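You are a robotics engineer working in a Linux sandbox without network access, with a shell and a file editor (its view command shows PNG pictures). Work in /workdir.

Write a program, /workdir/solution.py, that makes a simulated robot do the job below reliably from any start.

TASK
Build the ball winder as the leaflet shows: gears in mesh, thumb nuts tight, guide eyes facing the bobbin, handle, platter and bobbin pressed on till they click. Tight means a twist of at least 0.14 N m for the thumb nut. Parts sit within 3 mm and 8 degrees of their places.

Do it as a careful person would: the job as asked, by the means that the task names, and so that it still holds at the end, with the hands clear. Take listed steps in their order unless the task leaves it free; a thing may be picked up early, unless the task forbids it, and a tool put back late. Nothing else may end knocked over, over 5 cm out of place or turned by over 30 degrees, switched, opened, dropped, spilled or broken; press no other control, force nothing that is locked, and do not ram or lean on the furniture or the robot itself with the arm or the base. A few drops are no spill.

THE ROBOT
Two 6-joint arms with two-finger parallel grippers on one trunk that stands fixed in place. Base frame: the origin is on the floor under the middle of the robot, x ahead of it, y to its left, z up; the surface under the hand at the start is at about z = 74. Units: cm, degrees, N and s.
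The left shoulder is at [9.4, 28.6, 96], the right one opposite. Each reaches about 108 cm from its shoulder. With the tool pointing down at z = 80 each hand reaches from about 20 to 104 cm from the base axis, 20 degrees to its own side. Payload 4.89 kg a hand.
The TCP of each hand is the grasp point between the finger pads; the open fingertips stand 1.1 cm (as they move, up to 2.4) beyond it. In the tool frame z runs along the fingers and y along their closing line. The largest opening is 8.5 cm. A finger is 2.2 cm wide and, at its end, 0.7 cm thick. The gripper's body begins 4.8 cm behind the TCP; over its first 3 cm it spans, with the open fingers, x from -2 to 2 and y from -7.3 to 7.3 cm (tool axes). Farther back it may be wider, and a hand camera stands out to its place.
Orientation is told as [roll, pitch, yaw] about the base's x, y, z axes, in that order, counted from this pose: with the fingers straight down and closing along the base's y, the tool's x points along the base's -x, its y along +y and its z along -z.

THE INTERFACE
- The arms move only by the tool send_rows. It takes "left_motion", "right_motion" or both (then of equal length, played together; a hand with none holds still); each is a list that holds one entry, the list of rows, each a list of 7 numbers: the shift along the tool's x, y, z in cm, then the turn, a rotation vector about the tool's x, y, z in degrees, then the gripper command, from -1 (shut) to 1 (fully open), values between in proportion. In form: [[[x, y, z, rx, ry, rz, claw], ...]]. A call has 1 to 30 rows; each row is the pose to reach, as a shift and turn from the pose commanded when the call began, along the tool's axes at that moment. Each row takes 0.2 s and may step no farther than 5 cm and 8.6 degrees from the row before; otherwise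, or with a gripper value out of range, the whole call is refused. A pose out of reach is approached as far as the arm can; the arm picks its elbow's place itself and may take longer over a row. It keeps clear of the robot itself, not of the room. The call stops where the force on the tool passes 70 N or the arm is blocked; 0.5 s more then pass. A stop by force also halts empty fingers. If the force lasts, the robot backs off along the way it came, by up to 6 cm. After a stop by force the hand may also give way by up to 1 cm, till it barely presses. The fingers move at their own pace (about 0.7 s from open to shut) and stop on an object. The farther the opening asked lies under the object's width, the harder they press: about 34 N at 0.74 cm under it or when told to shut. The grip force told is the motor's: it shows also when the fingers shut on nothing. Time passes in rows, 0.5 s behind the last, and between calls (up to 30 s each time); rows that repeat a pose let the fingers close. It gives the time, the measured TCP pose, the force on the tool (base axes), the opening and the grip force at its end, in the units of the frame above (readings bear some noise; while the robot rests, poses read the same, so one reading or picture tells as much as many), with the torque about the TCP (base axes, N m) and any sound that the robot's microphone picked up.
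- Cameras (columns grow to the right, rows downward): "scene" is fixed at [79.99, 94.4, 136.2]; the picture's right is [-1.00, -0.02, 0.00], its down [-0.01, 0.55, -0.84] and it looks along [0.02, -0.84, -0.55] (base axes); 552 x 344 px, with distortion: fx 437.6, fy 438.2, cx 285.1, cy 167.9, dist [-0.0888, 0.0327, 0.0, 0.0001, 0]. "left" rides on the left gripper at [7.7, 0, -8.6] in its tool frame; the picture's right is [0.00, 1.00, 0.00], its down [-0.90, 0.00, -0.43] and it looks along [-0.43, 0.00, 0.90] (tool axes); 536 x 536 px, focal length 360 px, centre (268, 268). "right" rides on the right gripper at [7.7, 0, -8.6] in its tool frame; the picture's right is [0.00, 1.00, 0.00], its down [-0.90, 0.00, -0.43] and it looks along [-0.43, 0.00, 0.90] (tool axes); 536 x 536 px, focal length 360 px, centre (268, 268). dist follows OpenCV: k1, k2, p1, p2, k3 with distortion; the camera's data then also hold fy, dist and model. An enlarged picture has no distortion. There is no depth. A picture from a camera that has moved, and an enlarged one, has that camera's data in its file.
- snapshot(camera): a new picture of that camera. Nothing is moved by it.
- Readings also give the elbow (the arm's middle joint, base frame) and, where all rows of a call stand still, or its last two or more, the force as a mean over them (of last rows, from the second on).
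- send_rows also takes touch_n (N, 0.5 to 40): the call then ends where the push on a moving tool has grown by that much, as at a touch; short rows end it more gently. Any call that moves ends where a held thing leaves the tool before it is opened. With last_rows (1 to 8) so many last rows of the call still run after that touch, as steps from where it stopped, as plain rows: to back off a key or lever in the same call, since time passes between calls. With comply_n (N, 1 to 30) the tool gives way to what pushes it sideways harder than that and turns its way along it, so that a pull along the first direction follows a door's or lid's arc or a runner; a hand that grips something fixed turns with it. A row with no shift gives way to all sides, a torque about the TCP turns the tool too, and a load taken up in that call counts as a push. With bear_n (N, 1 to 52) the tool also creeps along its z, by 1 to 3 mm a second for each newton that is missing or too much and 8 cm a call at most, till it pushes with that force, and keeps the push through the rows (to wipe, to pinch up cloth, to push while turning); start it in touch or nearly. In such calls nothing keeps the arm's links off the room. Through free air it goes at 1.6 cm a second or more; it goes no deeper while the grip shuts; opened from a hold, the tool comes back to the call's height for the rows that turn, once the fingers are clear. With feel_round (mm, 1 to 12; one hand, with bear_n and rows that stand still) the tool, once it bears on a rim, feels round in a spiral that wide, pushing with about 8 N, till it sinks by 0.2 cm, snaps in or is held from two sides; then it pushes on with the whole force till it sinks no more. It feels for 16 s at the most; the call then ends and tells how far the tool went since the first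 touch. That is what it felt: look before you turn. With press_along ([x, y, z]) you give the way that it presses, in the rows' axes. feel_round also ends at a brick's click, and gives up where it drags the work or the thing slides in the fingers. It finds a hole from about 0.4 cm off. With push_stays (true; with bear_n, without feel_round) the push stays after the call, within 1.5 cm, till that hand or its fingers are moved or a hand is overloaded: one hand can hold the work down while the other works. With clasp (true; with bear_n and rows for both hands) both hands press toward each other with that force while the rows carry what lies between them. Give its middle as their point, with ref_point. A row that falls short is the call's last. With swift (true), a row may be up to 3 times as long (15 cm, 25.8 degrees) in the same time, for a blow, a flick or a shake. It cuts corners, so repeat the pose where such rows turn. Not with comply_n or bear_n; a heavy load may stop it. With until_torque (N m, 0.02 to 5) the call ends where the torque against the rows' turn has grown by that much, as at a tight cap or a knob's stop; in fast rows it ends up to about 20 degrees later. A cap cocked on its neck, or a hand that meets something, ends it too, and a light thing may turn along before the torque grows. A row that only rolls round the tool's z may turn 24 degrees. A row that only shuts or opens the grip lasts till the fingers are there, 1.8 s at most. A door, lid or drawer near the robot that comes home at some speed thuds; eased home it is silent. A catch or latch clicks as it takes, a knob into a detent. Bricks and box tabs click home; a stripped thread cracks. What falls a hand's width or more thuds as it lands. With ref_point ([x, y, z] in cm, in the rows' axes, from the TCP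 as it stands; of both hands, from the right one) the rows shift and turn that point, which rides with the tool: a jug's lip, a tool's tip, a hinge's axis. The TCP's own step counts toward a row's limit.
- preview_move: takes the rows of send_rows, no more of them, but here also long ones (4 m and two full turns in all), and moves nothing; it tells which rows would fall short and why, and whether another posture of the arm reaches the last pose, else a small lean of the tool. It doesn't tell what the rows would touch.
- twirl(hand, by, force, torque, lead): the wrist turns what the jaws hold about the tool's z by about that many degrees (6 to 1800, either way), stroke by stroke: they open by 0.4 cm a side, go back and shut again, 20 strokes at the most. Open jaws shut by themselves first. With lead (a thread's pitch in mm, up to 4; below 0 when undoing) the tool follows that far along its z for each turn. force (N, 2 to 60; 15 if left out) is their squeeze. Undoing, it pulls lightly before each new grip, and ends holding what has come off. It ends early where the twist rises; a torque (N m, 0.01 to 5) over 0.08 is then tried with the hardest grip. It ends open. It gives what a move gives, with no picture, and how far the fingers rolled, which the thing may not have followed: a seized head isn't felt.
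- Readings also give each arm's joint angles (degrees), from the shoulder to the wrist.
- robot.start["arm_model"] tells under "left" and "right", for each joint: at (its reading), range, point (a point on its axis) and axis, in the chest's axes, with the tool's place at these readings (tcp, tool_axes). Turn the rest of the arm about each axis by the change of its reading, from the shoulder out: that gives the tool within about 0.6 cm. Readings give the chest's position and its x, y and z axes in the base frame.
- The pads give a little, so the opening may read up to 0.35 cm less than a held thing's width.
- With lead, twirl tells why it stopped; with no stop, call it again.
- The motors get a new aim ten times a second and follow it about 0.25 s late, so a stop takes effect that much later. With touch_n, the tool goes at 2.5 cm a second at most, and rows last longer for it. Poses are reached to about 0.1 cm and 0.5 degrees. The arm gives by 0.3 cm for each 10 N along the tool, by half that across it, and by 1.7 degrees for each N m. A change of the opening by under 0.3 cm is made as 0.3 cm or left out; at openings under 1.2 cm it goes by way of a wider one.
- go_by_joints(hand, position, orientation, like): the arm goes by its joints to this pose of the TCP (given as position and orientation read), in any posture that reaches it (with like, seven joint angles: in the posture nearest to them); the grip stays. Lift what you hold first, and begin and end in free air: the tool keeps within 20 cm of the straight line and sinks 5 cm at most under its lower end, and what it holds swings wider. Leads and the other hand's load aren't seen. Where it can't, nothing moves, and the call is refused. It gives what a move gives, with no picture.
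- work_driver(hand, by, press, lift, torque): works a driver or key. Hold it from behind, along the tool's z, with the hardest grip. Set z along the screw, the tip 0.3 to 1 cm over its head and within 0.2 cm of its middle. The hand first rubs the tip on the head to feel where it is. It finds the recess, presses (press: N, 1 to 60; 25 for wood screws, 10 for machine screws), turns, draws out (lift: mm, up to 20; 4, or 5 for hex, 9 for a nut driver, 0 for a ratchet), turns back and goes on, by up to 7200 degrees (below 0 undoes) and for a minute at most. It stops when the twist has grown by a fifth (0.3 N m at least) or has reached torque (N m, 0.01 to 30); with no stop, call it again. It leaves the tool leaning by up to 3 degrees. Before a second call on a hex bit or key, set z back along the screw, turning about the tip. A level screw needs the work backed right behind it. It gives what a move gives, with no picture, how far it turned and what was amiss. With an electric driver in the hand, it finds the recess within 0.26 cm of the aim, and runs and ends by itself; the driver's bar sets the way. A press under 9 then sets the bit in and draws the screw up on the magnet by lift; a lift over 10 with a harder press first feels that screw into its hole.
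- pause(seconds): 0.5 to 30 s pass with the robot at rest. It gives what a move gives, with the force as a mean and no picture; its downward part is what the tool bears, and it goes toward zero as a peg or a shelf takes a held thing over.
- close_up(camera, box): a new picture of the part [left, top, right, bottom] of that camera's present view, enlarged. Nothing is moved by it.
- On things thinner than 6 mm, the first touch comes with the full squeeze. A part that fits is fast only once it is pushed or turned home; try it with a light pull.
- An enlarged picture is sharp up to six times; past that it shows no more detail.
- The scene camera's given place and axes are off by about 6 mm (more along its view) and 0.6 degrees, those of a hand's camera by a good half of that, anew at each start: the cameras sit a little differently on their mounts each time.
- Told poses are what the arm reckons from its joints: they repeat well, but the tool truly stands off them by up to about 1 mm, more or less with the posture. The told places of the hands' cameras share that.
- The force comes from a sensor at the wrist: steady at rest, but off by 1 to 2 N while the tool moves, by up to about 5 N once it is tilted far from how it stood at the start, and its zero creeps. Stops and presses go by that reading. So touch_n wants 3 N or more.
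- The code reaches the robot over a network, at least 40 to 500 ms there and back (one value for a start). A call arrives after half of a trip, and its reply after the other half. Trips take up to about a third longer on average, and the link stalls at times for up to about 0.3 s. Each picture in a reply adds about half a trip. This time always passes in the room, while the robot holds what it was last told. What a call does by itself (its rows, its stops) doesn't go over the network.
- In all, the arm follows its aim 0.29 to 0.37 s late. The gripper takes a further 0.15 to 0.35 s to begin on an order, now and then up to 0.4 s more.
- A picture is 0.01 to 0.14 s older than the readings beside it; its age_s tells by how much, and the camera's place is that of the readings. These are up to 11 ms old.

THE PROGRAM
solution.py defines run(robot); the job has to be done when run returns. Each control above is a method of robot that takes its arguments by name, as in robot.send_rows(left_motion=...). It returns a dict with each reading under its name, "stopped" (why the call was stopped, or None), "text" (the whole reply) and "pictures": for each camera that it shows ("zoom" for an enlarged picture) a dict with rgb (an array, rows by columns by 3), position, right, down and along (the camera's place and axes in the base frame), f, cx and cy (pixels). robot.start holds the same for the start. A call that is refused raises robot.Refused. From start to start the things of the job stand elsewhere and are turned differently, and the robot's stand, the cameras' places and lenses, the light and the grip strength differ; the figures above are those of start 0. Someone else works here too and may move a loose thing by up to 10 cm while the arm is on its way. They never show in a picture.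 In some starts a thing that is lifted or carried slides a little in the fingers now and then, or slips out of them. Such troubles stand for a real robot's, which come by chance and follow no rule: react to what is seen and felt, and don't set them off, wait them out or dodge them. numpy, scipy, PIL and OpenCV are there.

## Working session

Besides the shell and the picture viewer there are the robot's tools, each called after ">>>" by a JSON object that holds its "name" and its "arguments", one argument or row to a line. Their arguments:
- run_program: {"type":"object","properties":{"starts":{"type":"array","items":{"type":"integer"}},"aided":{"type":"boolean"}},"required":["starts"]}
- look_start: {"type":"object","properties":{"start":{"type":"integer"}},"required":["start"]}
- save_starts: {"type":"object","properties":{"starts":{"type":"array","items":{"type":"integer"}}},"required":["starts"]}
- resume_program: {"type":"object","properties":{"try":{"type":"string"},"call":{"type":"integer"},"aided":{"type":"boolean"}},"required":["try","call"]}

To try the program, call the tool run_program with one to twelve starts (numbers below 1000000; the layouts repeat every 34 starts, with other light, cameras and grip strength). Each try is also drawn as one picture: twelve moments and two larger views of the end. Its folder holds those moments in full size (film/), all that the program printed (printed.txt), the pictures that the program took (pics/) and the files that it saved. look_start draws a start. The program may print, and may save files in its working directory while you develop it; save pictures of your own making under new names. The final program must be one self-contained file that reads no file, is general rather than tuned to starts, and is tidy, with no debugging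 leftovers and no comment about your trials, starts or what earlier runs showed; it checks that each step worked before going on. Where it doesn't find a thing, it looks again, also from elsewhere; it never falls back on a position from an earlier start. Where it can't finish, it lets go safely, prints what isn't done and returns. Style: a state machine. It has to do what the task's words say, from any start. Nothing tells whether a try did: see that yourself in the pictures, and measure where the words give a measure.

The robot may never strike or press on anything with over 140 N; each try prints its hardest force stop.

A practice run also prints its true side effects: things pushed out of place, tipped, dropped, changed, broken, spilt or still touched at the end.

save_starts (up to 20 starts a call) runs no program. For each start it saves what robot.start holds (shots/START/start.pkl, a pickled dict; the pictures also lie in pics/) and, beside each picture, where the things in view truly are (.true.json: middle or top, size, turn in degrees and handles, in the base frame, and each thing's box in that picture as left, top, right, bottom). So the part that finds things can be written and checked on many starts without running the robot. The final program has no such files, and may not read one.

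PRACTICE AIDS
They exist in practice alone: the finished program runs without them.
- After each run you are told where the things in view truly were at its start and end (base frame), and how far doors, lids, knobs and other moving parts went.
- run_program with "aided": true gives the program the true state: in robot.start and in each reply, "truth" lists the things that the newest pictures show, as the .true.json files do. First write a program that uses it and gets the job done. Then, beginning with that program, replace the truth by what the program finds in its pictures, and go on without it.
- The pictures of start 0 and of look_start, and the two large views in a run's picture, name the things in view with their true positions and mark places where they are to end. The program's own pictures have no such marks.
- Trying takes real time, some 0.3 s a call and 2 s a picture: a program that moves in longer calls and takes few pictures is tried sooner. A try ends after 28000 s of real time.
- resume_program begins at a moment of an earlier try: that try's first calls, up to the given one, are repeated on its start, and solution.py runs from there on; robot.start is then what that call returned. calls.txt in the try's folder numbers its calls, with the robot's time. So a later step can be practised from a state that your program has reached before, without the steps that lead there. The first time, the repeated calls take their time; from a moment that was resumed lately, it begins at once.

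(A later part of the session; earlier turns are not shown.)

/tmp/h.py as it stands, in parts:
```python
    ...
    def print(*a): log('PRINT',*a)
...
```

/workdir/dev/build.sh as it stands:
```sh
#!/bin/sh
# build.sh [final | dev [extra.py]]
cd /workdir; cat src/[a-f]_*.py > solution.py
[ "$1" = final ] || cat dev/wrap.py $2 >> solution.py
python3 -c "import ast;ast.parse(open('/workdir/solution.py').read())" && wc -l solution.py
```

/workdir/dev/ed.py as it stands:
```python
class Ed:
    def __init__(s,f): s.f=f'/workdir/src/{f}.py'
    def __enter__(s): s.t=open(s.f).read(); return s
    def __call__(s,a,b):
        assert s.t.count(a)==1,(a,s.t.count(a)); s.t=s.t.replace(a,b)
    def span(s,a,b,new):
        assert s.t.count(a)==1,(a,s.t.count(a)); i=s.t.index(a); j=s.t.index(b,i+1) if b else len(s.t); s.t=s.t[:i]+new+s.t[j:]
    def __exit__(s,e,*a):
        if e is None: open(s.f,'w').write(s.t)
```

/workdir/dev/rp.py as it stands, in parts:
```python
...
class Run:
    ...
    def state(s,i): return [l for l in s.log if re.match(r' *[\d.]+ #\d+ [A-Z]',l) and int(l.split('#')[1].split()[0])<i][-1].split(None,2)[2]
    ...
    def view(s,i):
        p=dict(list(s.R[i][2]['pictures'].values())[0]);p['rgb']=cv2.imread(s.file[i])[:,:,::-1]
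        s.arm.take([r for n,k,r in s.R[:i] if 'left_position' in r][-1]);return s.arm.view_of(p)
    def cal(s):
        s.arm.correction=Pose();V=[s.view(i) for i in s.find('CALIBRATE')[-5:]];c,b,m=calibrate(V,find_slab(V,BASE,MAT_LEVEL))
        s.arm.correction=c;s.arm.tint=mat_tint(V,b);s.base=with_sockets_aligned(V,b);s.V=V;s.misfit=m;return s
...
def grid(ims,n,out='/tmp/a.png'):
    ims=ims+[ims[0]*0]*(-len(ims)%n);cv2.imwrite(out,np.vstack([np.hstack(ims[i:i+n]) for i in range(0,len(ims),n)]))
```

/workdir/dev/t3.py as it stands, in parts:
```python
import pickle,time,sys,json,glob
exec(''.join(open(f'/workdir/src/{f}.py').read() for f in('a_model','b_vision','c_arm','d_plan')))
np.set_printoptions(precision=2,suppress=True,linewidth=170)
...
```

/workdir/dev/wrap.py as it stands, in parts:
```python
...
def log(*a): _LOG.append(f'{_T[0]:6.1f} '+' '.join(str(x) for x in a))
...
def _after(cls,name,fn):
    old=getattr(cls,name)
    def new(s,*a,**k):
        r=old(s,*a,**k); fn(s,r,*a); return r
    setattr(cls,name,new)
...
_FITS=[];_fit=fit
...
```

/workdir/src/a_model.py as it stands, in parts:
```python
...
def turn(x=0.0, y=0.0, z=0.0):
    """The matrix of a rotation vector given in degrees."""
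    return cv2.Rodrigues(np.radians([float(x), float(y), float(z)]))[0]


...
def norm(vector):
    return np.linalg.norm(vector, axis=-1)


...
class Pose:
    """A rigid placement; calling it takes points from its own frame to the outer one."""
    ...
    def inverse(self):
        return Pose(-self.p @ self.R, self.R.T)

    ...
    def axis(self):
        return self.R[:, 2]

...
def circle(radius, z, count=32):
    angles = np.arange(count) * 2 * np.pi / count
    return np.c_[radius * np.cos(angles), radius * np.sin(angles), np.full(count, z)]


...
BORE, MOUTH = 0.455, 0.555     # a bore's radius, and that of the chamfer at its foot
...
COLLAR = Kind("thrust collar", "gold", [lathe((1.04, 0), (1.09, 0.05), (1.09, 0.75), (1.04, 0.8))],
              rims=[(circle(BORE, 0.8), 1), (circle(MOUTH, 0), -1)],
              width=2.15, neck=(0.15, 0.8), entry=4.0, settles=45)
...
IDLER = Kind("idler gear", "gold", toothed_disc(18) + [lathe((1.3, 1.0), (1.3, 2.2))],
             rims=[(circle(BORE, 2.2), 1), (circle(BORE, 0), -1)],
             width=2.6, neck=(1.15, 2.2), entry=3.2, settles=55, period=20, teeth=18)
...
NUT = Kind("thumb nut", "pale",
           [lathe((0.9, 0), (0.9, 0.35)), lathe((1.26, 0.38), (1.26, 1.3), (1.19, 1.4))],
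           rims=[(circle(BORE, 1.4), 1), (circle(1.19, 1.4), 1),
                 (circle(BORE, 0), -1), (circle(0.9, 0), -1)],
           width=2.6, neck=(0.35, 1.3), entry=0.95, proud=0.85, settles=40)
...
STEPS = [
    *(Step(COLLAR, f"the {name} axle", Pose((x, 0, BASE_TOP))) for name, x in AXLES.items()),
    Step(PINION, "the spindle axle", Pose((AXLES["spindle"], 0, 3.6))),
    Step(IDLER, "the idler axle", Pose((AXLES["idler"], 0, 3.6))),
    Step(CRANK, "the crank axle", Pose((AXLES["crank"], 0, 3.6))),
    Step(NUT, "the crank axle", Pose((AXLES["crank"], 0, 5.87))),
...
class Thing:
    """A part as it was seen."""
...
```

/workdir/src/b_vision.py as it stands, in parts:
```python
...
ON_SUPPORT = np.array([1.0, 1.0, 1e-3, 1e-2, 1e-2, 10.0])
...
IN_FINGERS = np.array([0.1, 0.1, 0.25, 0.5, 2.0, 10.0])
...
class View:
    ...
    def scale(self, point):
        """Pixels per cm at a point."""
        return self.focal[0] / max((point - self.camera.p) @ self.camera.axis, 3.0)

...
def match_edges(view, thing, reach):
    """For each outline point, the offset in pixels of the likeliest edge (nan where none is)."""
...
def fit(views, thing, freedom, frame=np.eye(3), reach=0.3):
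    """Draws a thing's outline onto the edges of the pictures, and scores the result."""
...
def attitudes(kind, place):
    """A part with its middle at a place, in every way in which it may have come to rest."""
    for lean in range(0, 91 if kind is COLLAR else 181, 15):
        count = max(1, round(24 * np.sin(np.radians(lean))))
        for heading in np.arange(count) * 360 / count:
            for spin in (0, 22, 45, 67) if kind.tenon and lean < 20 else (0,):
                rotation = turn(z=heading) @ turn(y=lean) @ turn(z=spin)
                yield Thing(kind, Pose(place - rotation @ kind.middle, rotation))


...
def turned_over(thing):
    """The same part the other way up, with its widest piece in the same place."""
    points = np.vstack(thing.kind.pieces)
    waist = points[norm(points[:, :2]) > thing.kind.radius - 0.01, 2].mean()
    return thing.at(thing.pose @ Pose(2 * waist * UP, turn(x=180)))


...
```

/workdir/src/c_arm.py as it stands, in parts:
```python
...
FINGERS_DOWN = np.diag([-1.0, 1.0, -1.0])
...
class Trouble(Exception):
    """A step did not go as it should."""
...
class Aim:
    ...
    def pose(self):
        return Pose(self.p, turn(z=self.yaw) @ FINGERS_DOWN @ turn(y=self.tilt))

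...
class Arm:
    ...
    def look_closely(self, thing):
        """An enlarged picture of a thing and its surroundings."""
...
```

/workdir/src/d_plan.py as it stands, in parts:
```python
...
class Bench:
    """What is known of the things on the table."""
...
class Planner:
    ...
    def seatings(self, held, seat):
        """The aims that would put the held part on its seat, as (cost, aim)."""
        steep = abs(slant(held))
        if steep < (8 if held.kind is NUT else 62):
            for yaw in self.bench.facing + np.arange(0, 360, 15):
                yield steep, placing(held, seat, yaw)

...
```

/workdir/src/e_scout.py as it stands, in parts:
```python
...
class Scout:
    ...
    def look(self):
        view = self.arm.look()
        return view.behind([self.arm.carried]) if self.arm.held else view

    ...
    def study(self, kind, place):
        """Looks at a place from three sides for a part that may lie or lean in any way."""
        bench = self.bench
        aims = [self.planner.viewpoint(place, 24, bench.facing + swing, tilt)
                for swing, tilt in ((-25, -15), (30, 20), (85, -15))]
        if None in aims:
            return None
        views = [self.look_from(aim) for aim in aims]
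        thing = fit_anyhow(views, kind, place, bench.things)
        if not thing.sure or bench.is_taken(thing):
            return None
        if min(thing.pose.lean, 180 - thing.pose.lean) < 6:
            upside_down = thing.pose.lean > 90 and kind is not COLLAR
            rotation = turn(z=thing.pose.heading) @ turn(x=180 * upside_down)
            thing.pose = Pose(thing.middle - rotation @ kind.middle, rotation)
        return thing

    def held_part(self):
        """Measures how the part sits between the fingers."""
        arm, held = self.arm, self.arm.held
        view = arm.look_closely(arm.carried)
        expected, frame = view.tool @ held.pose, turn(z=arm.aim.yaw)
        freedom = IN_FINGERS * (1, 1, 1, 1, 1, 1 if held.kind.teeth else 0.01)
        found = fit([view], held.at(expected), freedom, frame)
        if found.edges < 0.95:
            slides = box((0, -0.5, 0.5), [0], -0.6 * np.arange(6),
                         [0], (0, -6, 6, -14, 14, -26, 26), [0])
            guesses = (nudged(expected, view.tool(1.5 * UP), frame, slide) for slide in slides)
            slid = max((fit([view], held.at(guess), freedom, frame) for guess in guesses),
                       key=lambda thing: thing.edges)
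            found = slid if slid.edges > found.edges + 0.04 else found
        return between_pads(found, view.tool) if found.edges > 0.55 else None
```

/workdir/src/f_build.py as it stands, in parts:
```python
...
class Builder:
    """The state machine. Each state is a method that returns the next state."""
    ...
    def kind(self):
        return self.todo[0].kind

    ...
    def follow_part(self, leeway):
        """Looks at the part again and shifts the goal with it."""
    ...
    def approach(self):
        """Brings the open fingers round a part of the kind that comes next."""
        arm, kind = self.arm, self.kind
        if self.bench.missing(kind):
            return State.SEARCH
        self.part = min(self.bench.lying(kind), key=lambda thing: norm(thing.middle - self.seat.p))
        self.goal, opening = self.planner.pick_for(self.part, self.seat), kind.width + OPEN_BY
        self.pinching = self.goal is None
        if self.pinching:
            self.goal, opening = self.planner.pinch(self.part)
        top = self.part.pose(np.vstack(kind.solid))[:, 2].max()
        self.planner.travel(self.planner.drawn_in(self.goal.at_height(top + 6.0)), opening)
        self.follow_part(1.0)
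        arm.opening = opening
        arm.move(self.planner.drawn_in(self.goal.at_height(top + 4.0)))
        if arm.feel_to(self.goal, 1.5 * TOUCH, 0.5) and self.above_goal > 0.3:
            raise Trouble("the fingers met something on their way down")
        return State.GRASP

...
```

View /tmp/a.png

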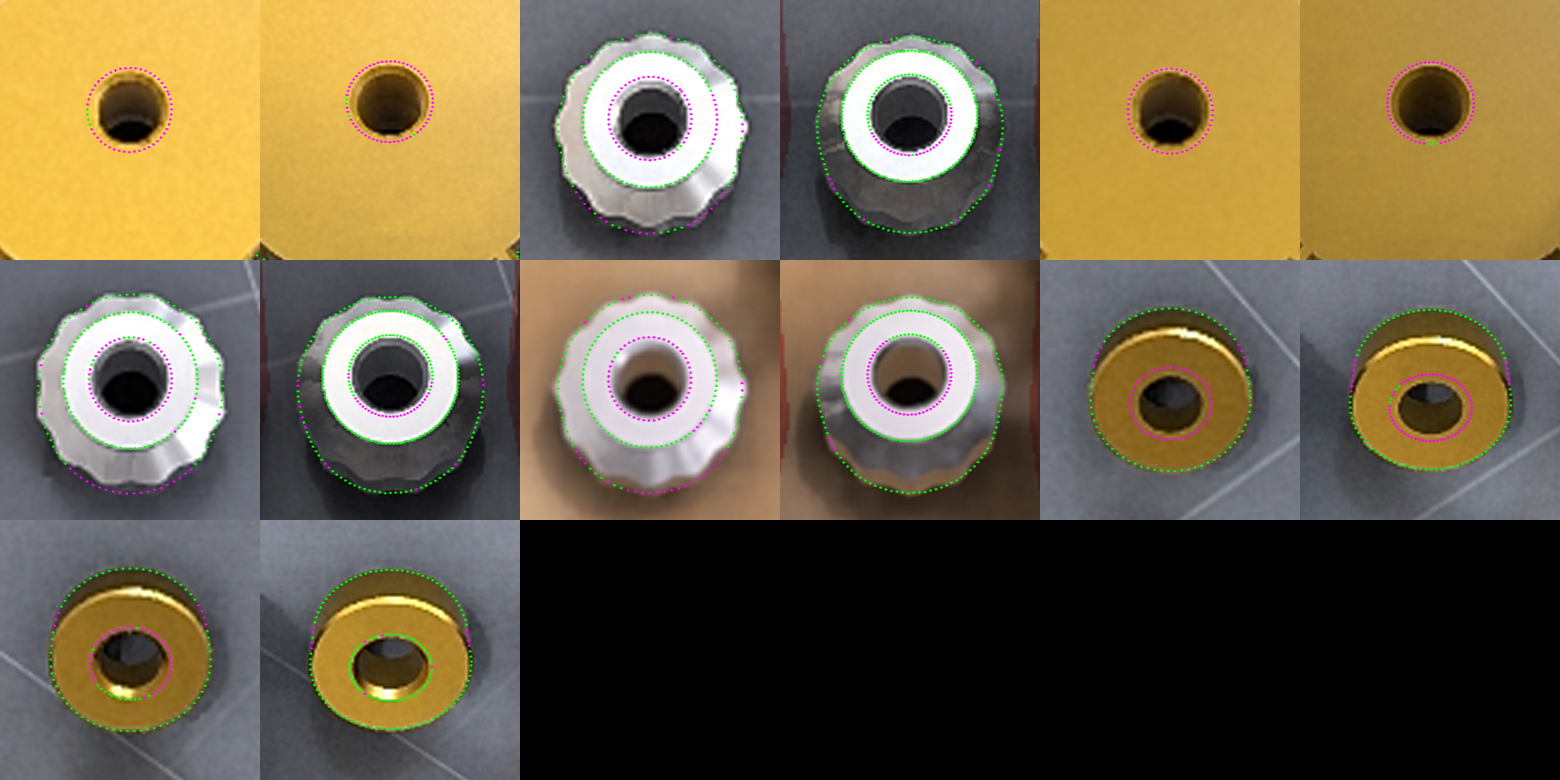

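```bash
cd /workdir && grep -n "MOUTH" src/*.py && cat > /tmp/v.py <<'EOF'
exec(open('/workdir/dev/rp.py').read())
r=Run('020_start303').cal();site=Bench(r.base).site
for i in (30,98,103,129,134):
    v=r.view(i);res=[]
    for rad in (.5,.52,.53,.54,.55,.56):
        kk=copy.copy(COLLAR);kk.rims=[COLLAR.rims[0],(circle(rad,0),-1)]
        t=turned_over(Thing(kk,v.tool@Pose((0.03,0,2.54),FINGERS_DOWN)))
        t=fit([v],t,IN_FINGERS*(1,1,1,1,1,.01),turn(z=r.arm.aim.yaw))
        P,N,o=match_edges(v,t,.08*v.scale(t.middle));q=t.pose.inverse()(P);inner=norm(q[:,:2])<.7
        res.append(f'{rad}: e{t.edges:.2f} |o|{np.nanmedian(abs(o[inner]))/v.scale(t.middle):.3f}')
    print(i,res)
EOF
python3 /tmp/v.py
```

```text
src/a_model.py:143:BORE, MOUTH = 0.455, 0.555     # a bore's radius, and that of the chamfer at its foot
src/a_model.py:156:              rims=[(circle(BORE, 0.8), 1), (circle(MOUTH, 0), -1)],
30 ['0.5: e0.52 |o|0.058', '0.52: e0.64 |o|0.055', '0.53: e0.70 |o|0.047', '0.54: e0.74 |o|0.039', '0.55: e0.78 |o|0.029', '0.56: e0.82 |o|0.026']
98 ['0.5: e1.00 |o|0.012', '0.52: e1.00 |o|0.004', '0.53: e1.00 |o|0.012', '0.54: e1.00 |o|0.020', '0.55: e0.97 |o|0.029', '0.56: e0.88 |o|0.037']
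103 ['0.5: e1.00 |o|0.010', '0.52: e1.00 |o|0.006', '0.53: e1.00 |o|0.014', '0.54: e1.00 |o|0.022', '0.55: e0.99 |o|0.030', '0.56: e0.86 |o|0.039']
129 ['0.5: e0.99 |o|0.012', '0.52: e1.00 |o|0.003', '0.53: e1.00 |o|0.010', '0.54: e0.99 |o|0.018', '0.55: e0.97 |o|0.026', '0.56: e0.85 |o|0.033']
134 ['0.5: e1.00 |o|0.010', '0.52: e1.00 |o|0.006', '0.53: e1.00 |o|0.013', '0.54: e1.00 |o|0.022', '0.55: e0.98 |o|0.030', '0.56: e0.86 |o|0.038']
```

```bash
cd /workdir && cat > /tmp/e.py <<'EOF'
exec(open('/workdir/dev/ed.py').read())
with Ed('a_model') as e:
    e("0.455, 0.555 ","0.455, 0.515 ")
    e.t=e.t.replace("(circle(BORE, 0), -1)","(circle(MOUTH, 0), -1)")
with Ed('b_vision') as e:
    e("range(0, 91 if kind is COLLAR else 181, 15)","range(0, 181, 15)")
with Ed('e_scout') as e:
    e('''            upside_down = thing.pose.lean > 90 and kind is not COLLAR
            rotation = turn(z=thing.pose.heading) @ turn(x=180 * upside_down)
''','''            rotation = turn(z=thing.pose.heading) @ turn(x=180 * (thing.pose.lean > 90))
''')
    e('''    def held_part(self):''','''    def lies_other_way_up(self, collar):
        """Only the chamfer in a collar's foot tells its sides apart, and only in a close look."""
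        views = [self.arm.look_closely(collar)]
        same, other = (fit(views, guess, ON_SUPPORT) for guess in (collar, turned_over(collar)))
        return other.edges > same.edges + 0.05

    def held_part(self):''')
with Ed('d_plan') as e:
    e("(8 if held.kind is NUT else 62)","(8 if held.kind in (NUT, COLLAR) else 62)")
with Ed('f_build') as e:
    e('''        self.follow_part(1.0)
''','''        self.follow_part(1.0)
        if kind is COLLAR and self.scout.lies_other_way_up(self.part):
            self.bench.loose.append(turned_over(self.part))
            raise Trouble("it lies the other way up")
''')
EOF
python3 /tmp/e.py
cat >> dev/wrap.py <<'EOF'
_after(Scout,'lies_other_way_up',lambda s,r,*a:log('   wayup',r,'lean %.0f'%a[0].pose.lean,'%.2f %.2f'%(_FITS[-2].edges,_FITS[-1].edges)))
EOF
grep -h "follow thrust" runs/020*/log.txt | awk '{print $NF}' | sort | uniq -c
cat dev/h_flip.py > /tmp/h.py; echo "def _hook(): _flipper({0:1,1:1,2:1})" >> /tmp/h.py; dev/build.sh dev /tmp/h.py
```

```text
     80 t0.0
1955 solution.py
```

```bash
cd /workdir && tail -3 solution.py && grep -n "lies_other_way_up" solution.py
```

```text
    _after(Builder,'withdraw',lambda s,r:_print('left',[t.kind.name for t in s.todo]))
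_after(Planner,'pinch',lambda s,r,*a:log('   pinch',_aim(r[0]),r[1]))
def _hook(): _flipper({0:1,1:1,2:1})
1488:    def lies_other_way_up(self, collar):
1649:        if kind is COLLAR and self.scout.lies_other_way_up(self.part):
1917:_after(Scout,'lies_other_way_up',lambda s,r,*a:log('   wayup',r,'lean %.0f'%a[0].pose.lean,'%.2f %.2f'%(_FITS[-2].edges,_FITS[-1].edges)))
```

>>> {"name": "run_program", "arguments": {
  "starts": [207,114,123,109]
}}

```text
start 207: the program ran to its end; ended at 522 s after 287 calls; force stops 0; side effects: none; picture: runs/021_start207/film.png
truly, at the start (base frame, cm): winder base middle [82.6, 10.4, 78.0], turned -135.0 degrees; thrust collar middle [82.0, 29.5, 75.0], turned -135.0 degrees; thrust collar middle [77.8, 25.2, 75.0], turned -135.0 degrees; thrust collar middle [73.5, 21.0, 75.0], turned -135.0 degrees; crank gear middle [103.9, 25.8, 75.8], turned -135.0 degrees; idler gear middle [92.6, 34.4, 75.7], turned -135.0 degrees; spindle pinion middle [100.4, 40.7, 77.2], turned -135.0 degrees; short yarn guide middle [66.7, -9.7, 79.1], turned -135.0 degrees; tall yarn guide middle [61.7, -14.7, 81.1], turned -135.0 degrees; thumb nut middle [68.5, 16.1, 75.3], turned -135.0 degrees; thumb nut middle [63.9, 11.5, 75.3], turned -135.0 degrees; crank handle middle [111.7, 35.0, 77.3], turned -135.0 degrees; bobbin platter middle [57.5, 1.6, 76.0], turned -135.0 degrees; winder bobbin middle [50.1, -6.5, 78.7], turned -135.0 degrees; guide block middle [64.2, -12.2, 75.6], turned -135.0 degrees; grey project board middle [80.5, 12.5, 74.3], turned -135.0 degrees
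truly, at the end (base frame, cm): winder base middle [82.6, 10.4, 78.0], turned -135.0 degrees; thrust collar middle [88.2, 15.8, 77.8], turned -141.0 degrees; thrust collar middle [79.6, 7.3, 77.8], turned 142.0 degrees; thrust collar middle [82.8, 10.5, 77.8], turned 46.0 degrees; crank gear middle [103.9, 25.8, 75.8], turned -135.0 degrees; idler gear middle [92.6, 34.4, 75.7], turned -135.0 degrees; spindle pinion middle [100.4, 40.7, 77.2], turned -135.0 degrees; short yarn guide middle [66.7, -9.7, 79.1], turned -135.0 degrees; tall yarn guide middle [61.7, -14.7, 81.1], turned -135.0 degrees; thumb nut middle [68.5, 16.1, 75.3], turned -135.0 degrees; thumb nut middle [63.9, 11.5, 75.3], turned -135.0 degrees; crank handle middle [111.7, 35.0, 77.3], turned -135.0 degrees; bobbin platter middle [57.5, 1.6, 76.0], turned -135.0 degrees; winder bobbin middle [50.1, -6.5, 78.7], turned -135.0 degrees
left []
cpu 61

start 114: the program ran to its end; ended at 446 s after 252 calls; force stops 0; side effects: none; picture: runs/021_start114/film.png
truly, at the start (base frame, cm): winder base middle [84.2, 11.9, 78.0], turned -135.0 degrees; thrust collar middle [83.5, 31.0, 75.0], turned -135.0 degrees; thrust collar middle [79.3, 26.8, 75.0], turned -135.0 degrees; thrust collar middle [75.0, 22.5, 75.0], turned -135.0 degrees; crank gear middle [105.4, 27.5, 75.8], turned -135.0 degrees; idler gear middle [94.1, 36.0, 75.7], turned -135.0 degrees; spindle pinion middle [101.9, 42.3, 77.2], turned -135.0 degrees; short yarn guide middle [68.3, -8.2, 79.1], turned -135.0 degrees; tall yarn guide middle [63.4, -13.2, 81.1], turned -135.0 degrees; thumb nut middle [70.1, 17.6, 75.3], turned -135.0 degrees; thumb nut middle [65.5, 13.0, 75.3], turned -135.0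 degrees; crank handle middle [113.2, 36.7, 77.3], turned -135.0 degrees; bobbin platter middle [59.1, 3.1, 76.0], turned -135.0 degrees; winder bobbin middle [51.7, -5.0, 78.7], turned -135.0 degrees; guide block middle [65.8, -10.7, 75.6], turned -135.0 degrees
truly, at the end (base frame, cm): winder base middle [84.2, 11.9, 78.0], turned -135.0 degrees; thrust collar middle [89.8, 17.4, 77.8], turned -140.0 degrees; thrust collar middle [81.2, 8.9, 77.8], turned -96.0 degrees; thrust collar middle [84.4, 12.1, 77.8], turned -173.0 degrees; crank gear middle [105.4, 27.5, 75.8], turned -135.0 degrees; idler gear middle [94.1, 36.0, 75.7], turned -135.0 degrees; spindle pinion middle [101.9, 42.3, 77.2], turned -135.0 degrees; short yarn guide middle [68.3, -8.2, 79.1], turned -135.0 degrees; tall yarn guide middle [63.4, -13.2, 81.1], turned -135.0 degrees; thumb nut middle [70.1, 17.6, 75.3], turned -135.0 degrees; thumb nut middle [65.5, 13.0, 75.3], turned -135.0 degrees; crank handle middle [113.2, 36.7, 77.3], turned -135.0 degrees; bobbin platter middle [59.1, 3.1, 76.0], turned -135.0 degrees; winder bobbin middle [51.7, -5.0, 78.7], turned -135.0 degrees
left []
cpu 53

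start 123: the program ran to its end; ended at 529 s after 319 calls; force stops 0; side effects: none; picture: runs/021_start123/film.png
truly, at the start (base frame, cm): winder base middle [83.9, 11.1, 78.0], turned -135.0 degrees; thrust collar middle [83.2, 30.2, 75.0], turned -135.0 degrees; thrust collar middle [79.0, 26.0, 75.0], turned -135.0 degrees; thrust collar middle [74.8, 21.7, 75.0], turned -135.0 degrees; crank gear middle [105.2, 26.7, 75.8], turned -135.0 degrees; idler gear middle [93.8, 35.2, 75.7], turned -135.0 degrees; spindle pinion middle [101.6, 41.5, 77.2], turned -135.0 degrees; short yarn guide middle [68.0, -9.0, 79.1], turned -135.0 degrees; tall yarn guide middle [63.1, -14.0, 81.1], turned -135.0 degrees; thumb nut middle [69.8, 16.8, 75.3], turned -135.0 degrees; thumb nut middle [65.2, 12.2, 75.3], turned -135.0 degrees; crank handle middle [112.9, 35.9, 77.3], turned -135.0 degrees; bobbin platter middle [58.8, 2.3, 76.0], turned -135.0 degrees; winder bobbin middle [51.4, -5.9, 78.7], turned -135.0 degrees; guide block middle [65.6, -11.5, 75.6], turned -135.0 degrees; grey project board middle [81.8, 13.2, 74.3], turned -135.0 degrees
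truly, at the end (base frame, cm): winder base middle [83.9, 11.1, 78.0], turned -135.0 degrees; thrust collar middle [89.5, 16.7, 77.8], turned -144.0 degrees; thrust collar middle [80.9, 8.1, 77.8], turned -152.0 degrees; thrust collar middle [84.1, 11.3, 77.8], turned 23.0 degrees; crank gear middle [105.2, 26.7, 75.8], turned -135.0 degrees; idler gear middle [93.8, 35.2, 75.7], turned -135.0 degrees; spindle pinion middle [101.6, 41.5, 77.2], turned -135.0 degrees; short yarn guide middle [68.0, -9.0, 79.1], turned -135.0 degrees; tall yarn guide middle [63.1, -14.0, 81.1], turned -135.0 degrees; thumb nut middle [69.8, 16.8, 75.3], turned -135.0 degrees; thumb nut middle [65.2, 12.2, 75.3], turned -135.0 degrees; crank handle middle [112.9, 35.9, 77.3], turned -135.0 degrees; bobbin platter middle [58.8, 2.3, 76.0], turned -135.0 degrees; winder bobbin middle [51.4, -5.9, 78.7], turned -135.0 degrees
left []
cpu 62

start 109: the program ran to its end; ended at 524 s after 300 calls; force stops 0; side effects: none; picture: runs/021_start109/film.png
truly, at the start (base frame, cm): winder base middle [84.4, 11.4, 78.0], turned -135.0 degrees; thrust collar middle [83.6, 30.5, 75.0], turned -135.0 degrees; thrust collar middle [79.3, 26.2, 75.0], turned -135.0 degrees; thrust collar middle [75.1, 22.0, 75.0], turned -135.0 degrees; crank gear middle [105.5, 27.0, 75.8], turned -135.0 degrees; idler gear middle [94.2, 35.5, 75.7], turned -135.0 degrees; spindle pinion middle [101.9, 41.9, 77.2], turned -135.0 degrees; short yarn guide middle [68.5, -8.8, 79.1], turned -135.0 degrees; tall yarn guide middle [63.6, -13.8, 81.1], turned -135.0 degrees; thumb nut middle [70.2, 17.0, 75.3], turned -135.0 degrees; thumb nut middle [65.6, 12.4, 75.3], turned -135.0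 degrees; crank handle middle [113.2, 36.3, 77.3], turned -135.0 degrees; bobbin platter middle [59.3, 2.5, 76.0], turned -135.0 degrees; winder bobbin middle [51.9, -5.7, 78.7], turned -135.0 degrees; guide block middle [66.1, -11.3, 75.6], turned -135.0 degrees
truly, at the end (base frame, cm): winder base middle [84.4, 11.4, 78.0], turned -135.0 degrees; thrust collar middle [89.9, 17.0, 77.8], turned -141.0 degrees; thrust collar middle [81.3, 8.4, 77.8], turned 119.0 degrees; thrust collar middle [84.6, 11.6, 77.8], turned -174.0 degrees; crank gear middle [105.5, 27.0, 75.8], turned -135.0 degrees; idler gear middle [94.2, 35.5, 75.7], turned -135.0 degrees; spindle pinion middle [101.9, 41.9, 77.2], turned -135.0 degrees; short yarn guide middle [68.5, -8.8, 79.1], turned -135.0 degrees; tall yarn guide middle [63.6, -13.8, 81.1], turned -135.0 degrees; thumb nut middle [70.2, 17.0, 75.3], turned -135.0 degrees; thumb nut middle [65.6, 12.4, 75.3], turned -135.0 degrees; crank handle middle [113.2, 36.3, 77.3], turned -135.0 degrees; bobbin platter middle [59.3, 2.5, 76.0], turned -135.0 degrees; winder bobbin middle [51.9, -5.7, 78.7], turned -135.0 degrees
left []
cpu 56
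```

```bash
cd /workdir && grep -h wayup runs/021*/log.txt | cut -c8- | sort | awk '{k=$2" "$3" "$4; a[k]=a[k]"  "$5"/"$6} END{for(k in a) print k":"a[k]}'; grep -h PRINT runs/021*/log.txt | cut -c8- | sort | uniq -c; grep -h "held " runs/021*/log.txt | awk '{print $NF}' | tr '\n' ' '; grep -E "PRINT|anyhow|pinch|wayup|DROP" runs/021_start123/log.txt | cut -c1-120 | head -50
cat > /tmp/v.py <<'EOF'
exec(open('/workdir/dev/rp.py').read())
ims=[]
for d in (207,114,123,109):
  r=Run(f'021_start{d}')
  for i in r.idx:
    if 'CARRY' in r.state(i) and 'zoom' in r.file[i]:
        im=cv2.resize(cv2.imread(r.file[i])[100:436,100:436],(220,220),interpolation=cv2.INTER_AREA);cv2.putText(im,f'{d} {i}',(5,20),0,.6,(0,255,255),2);ims.append(im)
grid(ims,6)
EOF
python3 /tmp/v.py
```

```text
True lean 0:  0.73/0.93  0.82/0.98  0.83/0.91  0.85/0.98  0.87/0.97  0.89/0.96
False lean 0:  0.80/0.56  0.91/0.63  0.97/0.45  0.97/0.58  0.97/0.60  0.98/0.59  0.98/0.60  0.98/0.60  0.98/0.60  0.98/0.60  0.98/0.60  0.98/0.60  0.98/0.60  0.98/0.60
False lean 91:  0.93/0.80  0.99/0.99
False lean 92:  0.91/0.77  0.93/0.79  0.93/0.80  0.93/0.83
False lean 6:  0.97/0.72  0.98/0.71
False lean 7:  0.91/0.65  1.00/0.60  1.00/0.60
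False lean 8:  0.80/0.67  0.85/0.67  0.90/0.72
False lean 9:  0.80/0.51
False lean 89:  0.93/0.74
False lean 180:  0.92/0.86  0.93/0.82  0.93/0.83  0.94/0.84  0.95/0.93  0.97/0.93
      4 PRINT APPROACH (thrust collar): it is no longer where it was
      6 PRINT APPROACH (thrust collar): it lies the other way up
     13 PRINT CARRY (thrust collar): it slipped out of the fingers
      1 PRINT INSERT (thrust collar): it slipped out of the fingers
     10 PRINT SET_DOWN (thrust collar): it was set down for a better grip
      4 PRINT The ball winder is built.
e1.00/1.00 e0.31/0.74 e0.99/0.99 e0.99/0.99 e0.99/0.99 e1.00/1.00 e1.00/1.00 e1.00/1.00 e1.00/1.00 tool'] e1.00/1.00 tool'] e1.00/1.00 e0.99/0.99 e0.99/0.99   45.8    wayup False lean 0 0.97 0.58
  60.7    DROP [64.74  0.43 77.86] y-15.0 t-50.0 thrust collar [19.82 -3.68  2.79] h10.4 l115.1 e0.00 f0.00
  62.9 PRINT CARRY (thrust collar): it slipped out of the fingers
  94.5    anyhow thrust collar [20.67 -5.19  0.02] h44.5 l1.5 e0.76 f0.82
 105.6    anyhow thrust collar [ -1.01 -14.02   0.01] h136.6 l8.3 e0.73 f0.81
 116.6    anyhow thrust collar [-13.04 -13.97  -0.04] h-34.6 l5.3 e0.74 f0.80
 121.3    wayup False lean 0 0.98 0.60
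 153.4    wayup False lean 8 0.80 0.67
 173.1    DROP [74.84 21.83 77.34] y-75.0 t-50.0 thrust collar [  0.16 -11.7    2.2 ] h10.5 l113.6 e0.00 f0.00
 175.0 PRINT CARRY (thrust collar): it slipped out of the fingers
 205.8    anyhow thrust collar [20.68 -5.16 -0.03] h136.2 l3.2 e0.76 f0.83
 216.6    anyhow thrust collar [  0.25 -11.36   0.93] h-25.4 l90.6 e0.82 f0.71
 222.2    wayup False lean 91 0.93 0.80
 249.0    anyhow thrust collar [ -3.84 -15.45  -0.01] h131.7 l7.7 e0.74 f0.81
 249.0 PRINT SET_DOWN (thrust collar): it was set down for a better grip
 256.8    wayup False lean 8 0.90 0.72
 286.2    wayup True lean 0 0.83 0.91
 286.2 PRINT APPROACH (thrust collar): it lies the other way up
 296.0    wayup False lean 180 0.97 0.93
 308.7    DROP [74.96 21.4  77.5 ] y-75.0 t-50.0 thrust collar [ -0.17 -12.27   1.59] h107.0 l120.1 e0.00 f0.00
 310.7 PRINT CARRY (thrust collar): it slipped out of the fingers
 340.0    wayup True lean 0 0.82 0.98
 340.0 PRINT APPROACH (thrust collar): it lies the other way up
 343.7    pinch [74.75 18.44 77.03] y-150.0 t55.0 3.15
 351.1    wayup False lean 180 0.92 0.86
 378.6    anyhow thrust collar [-10.56 -13.64   0.92] h-113.0 l91.7 e0.71 f0.74
 378.6 PRINT SET_DOWN (thrust collar): it was set down for a better grip
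 386.7    wayup False lean 92 0.93 0.80
 415.1    anyhow thrust collar [-10.06 -13.37  -0.  ] h47.8 l6.4 e0.75 f0.81
 415.1 PRINT SET_DOWN (thrust collar): it was set down for a better grip
 423.1    wayup False lean 6 0.97 0.72
 433.6 PRINT CARRY (thrust collar): it slipped out of the fingers
 462.6    wayup False lean 0 0.97 0.60
 476.9 PRINT INSERT (thrust collar): it slipped out of the fingers
 506.2    anyhow thrust collar [4.3  0.04 2.82] h-110.7 l2.1 e0.74 f0.68
 511.3    wayup False lean 0 0.80 0.56
 529.0 PRINT The ball winder is built.
```

View /tmp/a.png

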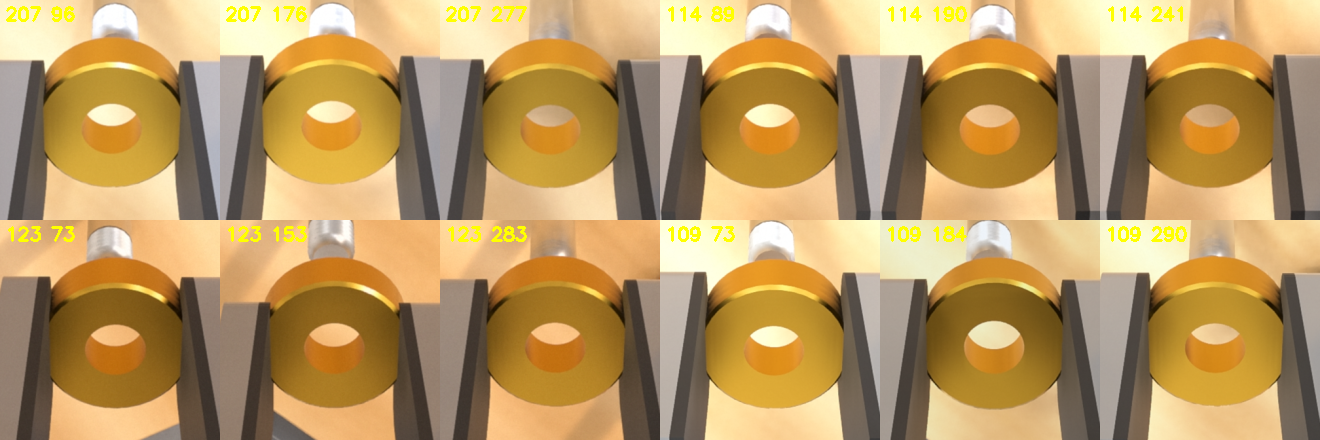

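```bash
cd /workdir && for f in runs/021*/log.txt; do grep -E "PRINT|anyhow|follow|seen thrust" $f | grep -B4 -A4 "no longer" | cut -c1-140; echo ==; done
cat > /tmp/e.py <<'EOF'
exec(open('/workdir/dev/ed.py').read())
with Ed('e_scout') as e:
    e('''        """Only the chamfer in a collar's foot tells its sides apart, and only in a close look."""
''','''        """Tells a collar's sides apart by the chamfer in its foot, in a close look.

        The plain top also fits the inner edge of the chamfer, so it has to fit clearly better.
        """
''')
    e("return other.edges > same.edges + 0.05","return other.edges > same.edges + 0.03 - 0.1 * collar.pose.axis[2]")
    e("180 - thing.pose.lean) < 6:","180 - thing.pose.lean) < max(6, 26 / kind.size):")
EOF
python3 /tmp/e.py; cat dev/t4.py
```

```text
==
  33.4    seen thrust collar [ -6.99 -14.    -0.  ] h102.0 l0.0 e0.89 f0.77
  33.4    seen thrust collar [ -0.96 -13.99  -0.  ] h162.7 l0.0 e0.76 f0.82
  33.4    seen thrust collar [-12.99 -13.96  -0.  ] h124.5 l0.0 e0.75 f0.77
  45.6    follow thrust collar [ -6.97 -13.95  -0.  ] h103.7 l0.0 e0.43 f0.88 goal [79.88 28.16 76.81] y65.1 t65.0
  45.6 PRINT APPROACH (thrust collar): it is no longer where it was
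  78.2    anyhow thrust collar [ -0.95 -14.05   0.06] h-52.6 l7.0 e0.73 f0.82
  89.5    anyhow thrust collar [ -6.98 -14.04   0.05] h-165.5 l7.5 e0.71 f0.81
 100.8    anyhow thrust collar [-12.98 -14.     0.  ] h-106.8 l5.9 e0.74 f0.80
 107.8    follow thrust collar [ -7.07 -14.02   0.05] h-159.8 l7.5 e0.59 f0.80 goal [78.19 27.26 77.11] y159.0 t55.0
--
 144.6    seen thrust collar [19.   -2.34 -0.  ] h99.8 l0.0 e0.70 f0.80
 154.9    follow thrust collar [-12.99 -13.96  -0.  ] h123.7 l0.0 e0.78 f0.81 goal [83.5  30.99 77.21] y5.1 t0.0
 158.7    follow thrust collar [-12.99 -13.98  -0.  ] h126.4 l0.0 e0.88 f0.87 goal [83.49 31.   77.21] y5.1 t0.0
 188.3    follow thrust collar [ -0.97 -13.96  -0.  ] h146.8 l0.0 e0.41 f0.80 goal [75.91 23.79 76.81] y55.1 t65.0
 188.3 PRINT APPROACH (thrust collar): it is no longer where it was
 220.1    anyhow thrust collar [ -0.96 -14.04   0.02] h-104.9 l6.8 e0.72 f0.82
 231.1    anyhow thrust collar [19.07 -2.41  0.03] h38.3 l7.0 e0.76 f0.83
 236.4    follow thrust collar [ -0.93 -14.08   0.02] h-105.8 l6.8 e0.71 f0.83 goal [75.84 22.36 77.34] y-10.8 t40.0
 240.1    follow thrust collar [ -0.93 -14.06   0.02] h-106.3 l6.8 e0.81 f0.86 goal [75.85 22.33 77.34] y-11.2 t40.0
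==
==
  34.2    seen thrust collar [ -6.99 -13.99  -0.  ] h156.1 l0.0 e0.84 f0.75
  34.2    seen thrust collar [-13.01 -13.98  -0.  ] h130.6 l0.0 e0.80 f0.76
  34.2    seen thrust collar [ -1.02 -14.01  -0.  ] h142.1 l0.0 e0.78 f0.79
  50.0    follow thrust collar [ -7.04 -14.02  -0.  ] h152.8 l0.0 e0.39 f0.86 goal [78.66 26.44 76.85] y54.9 t65.0
  50.0 PRINT APPROACH (thrust collar): it is no longer where it was
  84.5    anyhow thrust collar [ -1.   -14.03   0.05] h142.1 l7.6 e0.71 f0.81
  95.9    anyhow thrust collar [ -7.   -14.03   0.05] h134.6 l7.4 e0.68 f0.81
 107.4    anyhow thrust collar [-13.04 -13.99   0.  ] h78.0 l6.1 e0.72 f0.79
 112.9    follow thrust collar [ -7.01 -14.06   0.05] h132.4 l7.4 e0.76 f0.79 goal [78.54 25.09 77.46] y-11.8 t35.0
--
 165.0    anyhow thrust collar [19.78 -3.9   0.96] h-174.5 l91.7 e0.63 f0.68
 171.4    follow thrust collar [-13.07 -13.95  -0.  ] h130.3 l0.0 e0.66 f0.80 goal [82.12 29.45 77.26] y4.9 t0.0
 175.3    follow thrust collar [-13.06 -13.95  -0.  ] h129.8 l0.0 e0.84 f0.86 goal [82.11 29.45 77.26] y4.9 t0.0
 203.7    follow thrust collar [ -1.05 -14.02  -0.  ] h149.4 l0.0 e0.38 f0.86 goal [74.45 22.22 76.85] y54.9 t65.0
 203.7 PRINT APPROACH (thrust collar): it is no longer where it was
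 238.4    anyhow thrust collar [ -1.   -13.95  -0.  ] h-136.1 l8.5 e0.70 f0.81
 249.7    anyhow thrust collar [20.19 -4.59  0.99] h-153.2 l89.4 e0.66 f0.67
 255.6    follow thrust collar [ -0.92 -13.88  -0.  ] h-134.4 l8.5 e0.53 f0.80 goal [73.55 22.49 76.86] y90.5 t65.0
 259.7    follow thrust collar [ -1.1 -14.   -0. ] h-133.8 l8.5 e0.74 f0.88 goal [73.57 22.71 76.86] y91.1 t65.0
==
import pickle,time,json,glob
exec(''.join(open(f).read() for f in sorted(glob.glob('/workdir/src/[a-f]_*.py'))))
np.set_printoptions(precision=1,suppress=True,linewidth=170)
class R: pass
for s in range(34):
    r=R();r.start=pickle.load(open(f'/workdir/shots/{s}/start.pkl','rb'));t0=time.time()
    T=json.load(open(glob.glob(f'/workdir/shots/{s}/pics/*scene*.true.json')[0]))['things'];t=[x for x in T if x['name']=='winder base'][0]
    arms=[Arm(r,x) for x in('left','right')]
    b=find_slab([View(r.start['pictures']['scene'])]+[a.first_view for a in arms],BASE,MAT_LEVEL)
    el=[norm(2*a.posture(a.aim)[1][4]-a.posture(a.aim)[1][2]-a.reading('elbow')) for a in arms]
    print(s,None if b is None else (b.pose.p[:2]-t['centre'][:2],round(wrap(b.pose.heading-t['yaw'],180)),round(b.fill,2)),np.array(el),round(time.time()-t0,1),end=' | ' if s%2==0 else '\n')
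```

```bash
cd /workdir && sed 's/range(34)/range(200,220)/' dev/t4.py > /tmp/t4.py && python3 /tmp/t4.py
cat > /tmp/h.py <<'EOF'
def _hook():
    global find_slab
    n=[0];fs=find_slab
    def find_slab(v,k,*a):
        n[0]+=1;r=fs(v,k,*a);log('   slab',k.name,r and (r.pose.p,round(r.pose.heading),round(r.fill,2)))
        return None if n[0] in (1,3) else r
    ins=Builder.insert
    def insert(s):
        if len(s.todo)==len(STEPS)-1: s.setbacks=99; raise ValueError('forced give-up')
        return ins(s)
    Builder.insert=insert
EOF
dev/build.sh dev /tmp/h.py
```

```text
200 (array([-0.4, -0.6]), -1, 0.64) [0.7 0.7] 0.4 | 201 (array([-0.7,  2.1]), -1, 0.65) [0.7 0.7] 0.4
202 (array([1.1, 0.6]), -1, 0.63) [0.7 0.8] 0.4 | 203 (array([ 0.3, -0.9]), -1, 0.77) [0.7 0.6] 0.4
204 (array([-0.2,  0.1]), 5, 0.6) [0.7 0.7] 0.4 | 205 (array([-0.2, -0.9]), -3, 0.61) [0.7 0.7] 0.4
206 (array([0.8, 1.6]), 1, 0.76) [0.7 0.7] 0.4 | 207 (array([-1.1, -0.9]), -1, 0.71) [0.7 0.7] 0.4
208 (array([-0.7, -0.4]), 1, 0.62) [0.7 0.7] 0.4 | 209 (array([1.1, 0.6]), 1, 0.65) [0.7 0.7] 0.4
210 (array([-1.2,  0.1]), 5, 0.56) [0.7 0.7] 0.4 | 211 (array([ 0.1, -0.4]), -1, 0.68) [0.7 0.7] 0.4
212 (array([ 0.3, -0.4]), -5, 0.57) [0.8 0.7] 0.4 | 213 (array([0.8, 1.6]), -1, 0.69) [0.6 0.7] 0.4
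214 (array([0.3, 1.6]), -1, 0.74) [0.7 0.7] 0.4 | 215 (array([-1.5, -0.8]), 1, 0.32) [0.7 0.7] 0.4
216 (array([1.8, 1.1]), -1, 0.58) [0.8 0.7] 0.4 | 217 (array([-0.2, -0.4]), 1, 0.66) [0.7 0.7] 0.4
218 (array([ 0.3, -0.9]), -1, 0.57) [0.7 0.7] 0.4 | 219 (array([-1.2, -0.4]), 1, 0.61) [0.7 0.7] 0.4
1931 solution.py
```

>>> {"name": "run_program", "arguments": {
  "starts": [114,123]
}}

```text
start 114: the program ran to its end; ended at 149 s after 89 calls; force stops 0; side effects: none; picture: runs/022_start114/film.png
truly, at the start (base frame, cm): winder base middle [84.2, 11.9, 78.0], turned -135.0 degrees; thrust collar middle [83.5, 31.0, 75.0], turned -135.0 degrees; thrust collar middle [79.3, 26.8, 75.0], turned -135.0 degrees; thrust collar middle [75.0, 22.5, 75.0], turned -135.0 degrees; crank gear middle [105.4, 27.5, 75.8], turned -135.0 degrees; idler gear middle [94.1, 36.0, 75.7], turned -135.0 degrees; spindle pinion middle [101.9, 42.3, 77.2], turned -135.0 degrees; short yarn guide middle [68.3, -8.2, 79.1], turned -135.0 degrees; tall yarn guide middle [63.4, -13.2, 81.1], turned -135.0 degrees; thumb nut middle [70.1, 17.6, 75.3], turned -135.0 degrees; thumb nut middle [65.5, 13.0, 75.3], turned -135.0 degrees; crank handle middle [113.2, 36.7, 77.3], turned -135.0 degrees; bobbin platter middle [59.1, 3.1, 76.0], turned -135.0 degrees; winder bobbin middle [51.7, -5.0, 78.7], turned -135.0 degrees; guide block middle [65.8, -10.7, 75.6], turned -135.0 degrees
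truly, at the end (base frame, cm): winder base middle [84.2, 11.9, 78.0], turned -135.0 degrees; thrust collar middle [83.5, 31.0, 75.0], turned -135.0 degrees; thrust collar middle [89.8, 17.5, 77.8], turned -126.0 degrees; thrust collar middle [75.8, 20.4, 75.0], turned -129.0 degrees; crank gear middle [105.4, 27.5, 75.8], turned -135.0 degrees; idler gear middle [94.1, 36.0, 75.7], turned -135.0 degrees; spindle pinion middle [101.9, 42.3, 77.2], turned -135.0 degrees; short yarn guide middle [68.3, -8.2, 79.1], turned -135.0 degrees; tall yarn guide middle [63.4, -13.2, 81.1], turned -135.0 degrees; thumb nut middle [70.1, 17.6, 75.3], turned -135.0 degrees; thumb nut middle [65.5, 13.0, 75.3], turned -135.0 degrees; crank handle middle [113.2, 36.7, 77.3], turned -135.0 degrees; bobbin platter middle [59.1, 3.1, 76.0], turned -135.0 degrees; winder bobbin middle [51.7, -5.0, 78.7], turned -135.0 degrees
0 FIND_BASE (thrust collar): the base is not in sight
32 CALIBRATE (thrust collar): the base is not where it was seen
133 INSERT (thrust collar): forced give-up
149 Not done: the thrust collar on the idler axle.
149 Not done: the thrust collar on the spindle axle.
149 Not done: the spindle pinion on the spindle axle.
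149 Not done: the idler gear on the idler axle.
149 Not done: the crank gear on the crank axle.
149 Not done: the thumb nut on the crank axle.
149 Not done: the thumb nut on the idler axle.
149 Not done: the bobbin platter on the pinion.
149 Not done: the crank handle on the crank pin.
149 Not done: the winder bobbin on the platter.
149 Not done: the tall yarn guide on its socket.
149 Not done: the short yarn guide on its socket.
cpu 13

start 123: the program ran to its end; ended at 146 s after 90 calls; force stops 0; side effects: none; picture: runs/022_start123/film.png
truly, at the start (base frame, cm): winder base middle [83.9, 11.1, 78.0], turned -135.0 degrees; thrust collar middle [83.2, 30.2, 75.0], turned -135.0 degrees; thrust collar middle [79.0, 26.0, 75.0], turned -135.0 degrees; thrust collar middle [74.8, 21.7, 75.0], turned -135.0 degrees; crank gear middle [105.2, 26.7, 75.8], turned -135.0 degrees; idler gear middle [93.8, 35.2, 75.7], turned -135.0 degrees; spindle pinion middle [101.6, 41.5, 77.2], turned -135.0 degrees; short yarn guide middle [68.0, -9.0, 79.1], turned -135.0 degrees; tall yarn guide middle [63.1, -14.0, 81.1], turned -135.0 degrees; thumb nut middle [69.8, 16.8, 75.3], turned -135.0 degrees; thumb nut middle [65.2, 12.2, 75.3], turned -135.0 degrees; crank handle middle [112.9, 35.9, 77.3], turned -135.0 degrees; bobbin platter middle [58.8, 2.3, 76.0], turned -135.0 degrees; winder bobbin middle [51.4, -5.9, 78.7], turned -135.0 degrees; guide block middle [65.6, -11.5, 75.6], turned -135.0 degrees; grey project board middle [81.8, 13.2, 74.3], turned -135.0 degrees
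truly, at the end (base frame, cm): winder base middle [83.9, 11.1, 78.0], turned -135.0 degrees; thrust collar middle [83.2, 30.2, 75.0], turned -135.0 degrees; thrust collar middle [89.5, 16.7, 77.8], turned -130.0 degrees; thrust collar middle [75.5, 19.6, 75.0], turned -130.0 degrees; crank gear middle [105.2, 26.7, 75.8], turned -135.0 degrees; idler gear middle [93.8, 35.2, 75.7], turned -135.0 degrees; spindle pinion middle [101.6, 41.5, 77.2], turned -135.0 degrees; short yarn guide middle [68.0, -9.0, 79.1], turned -135.0 degrees; tall yarn guide middle [63.1, -14.0, 81.1], turned -135.0 degrees; thumb nut middle [69.8, 16.8, 75.3], turned -135.0 degrees; thumb nut middle [65.2, 12.2, 75.3], turned -135.0 degrees; crank handle middle [112.9, 35.9, 77.3], turned -135.0 degrees; bobbin platter middle [58.8, 2.3, 76.0], turned -135.0 degrees; winder bobbin middle [51.4, -5.9, 78.7], turned -135.0 degrees
0 FIND_BASE (thrust collar): the base is not in sight
31 CALIBRATE (thrust collar): the base is not where it was seen
131 INSERT (thrust collar): forced give-up
146 Not done: the thrust collar on the idler axle.
146 Not done: the thrust collar on the spindle axle.
146 Not done: the spindle pinion on the spindle axle.
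146 Not done: the idler gear on the idler axle.
146 Not done: the crank gear on the crank axle.
146 Not done: the thumb nut on the crank axle.
146 Not done: the thumb nut on the idler axle.
146 Not done: the bobbin platter on the pinion.
146 Not done: the crank handle on the crank pin.
146 Not done: the winder bobbin on the platter.
146 Not done: the tall yarn guide on its socket.
146 Not done: the short yarn guide on its socket.
cpu 13
```

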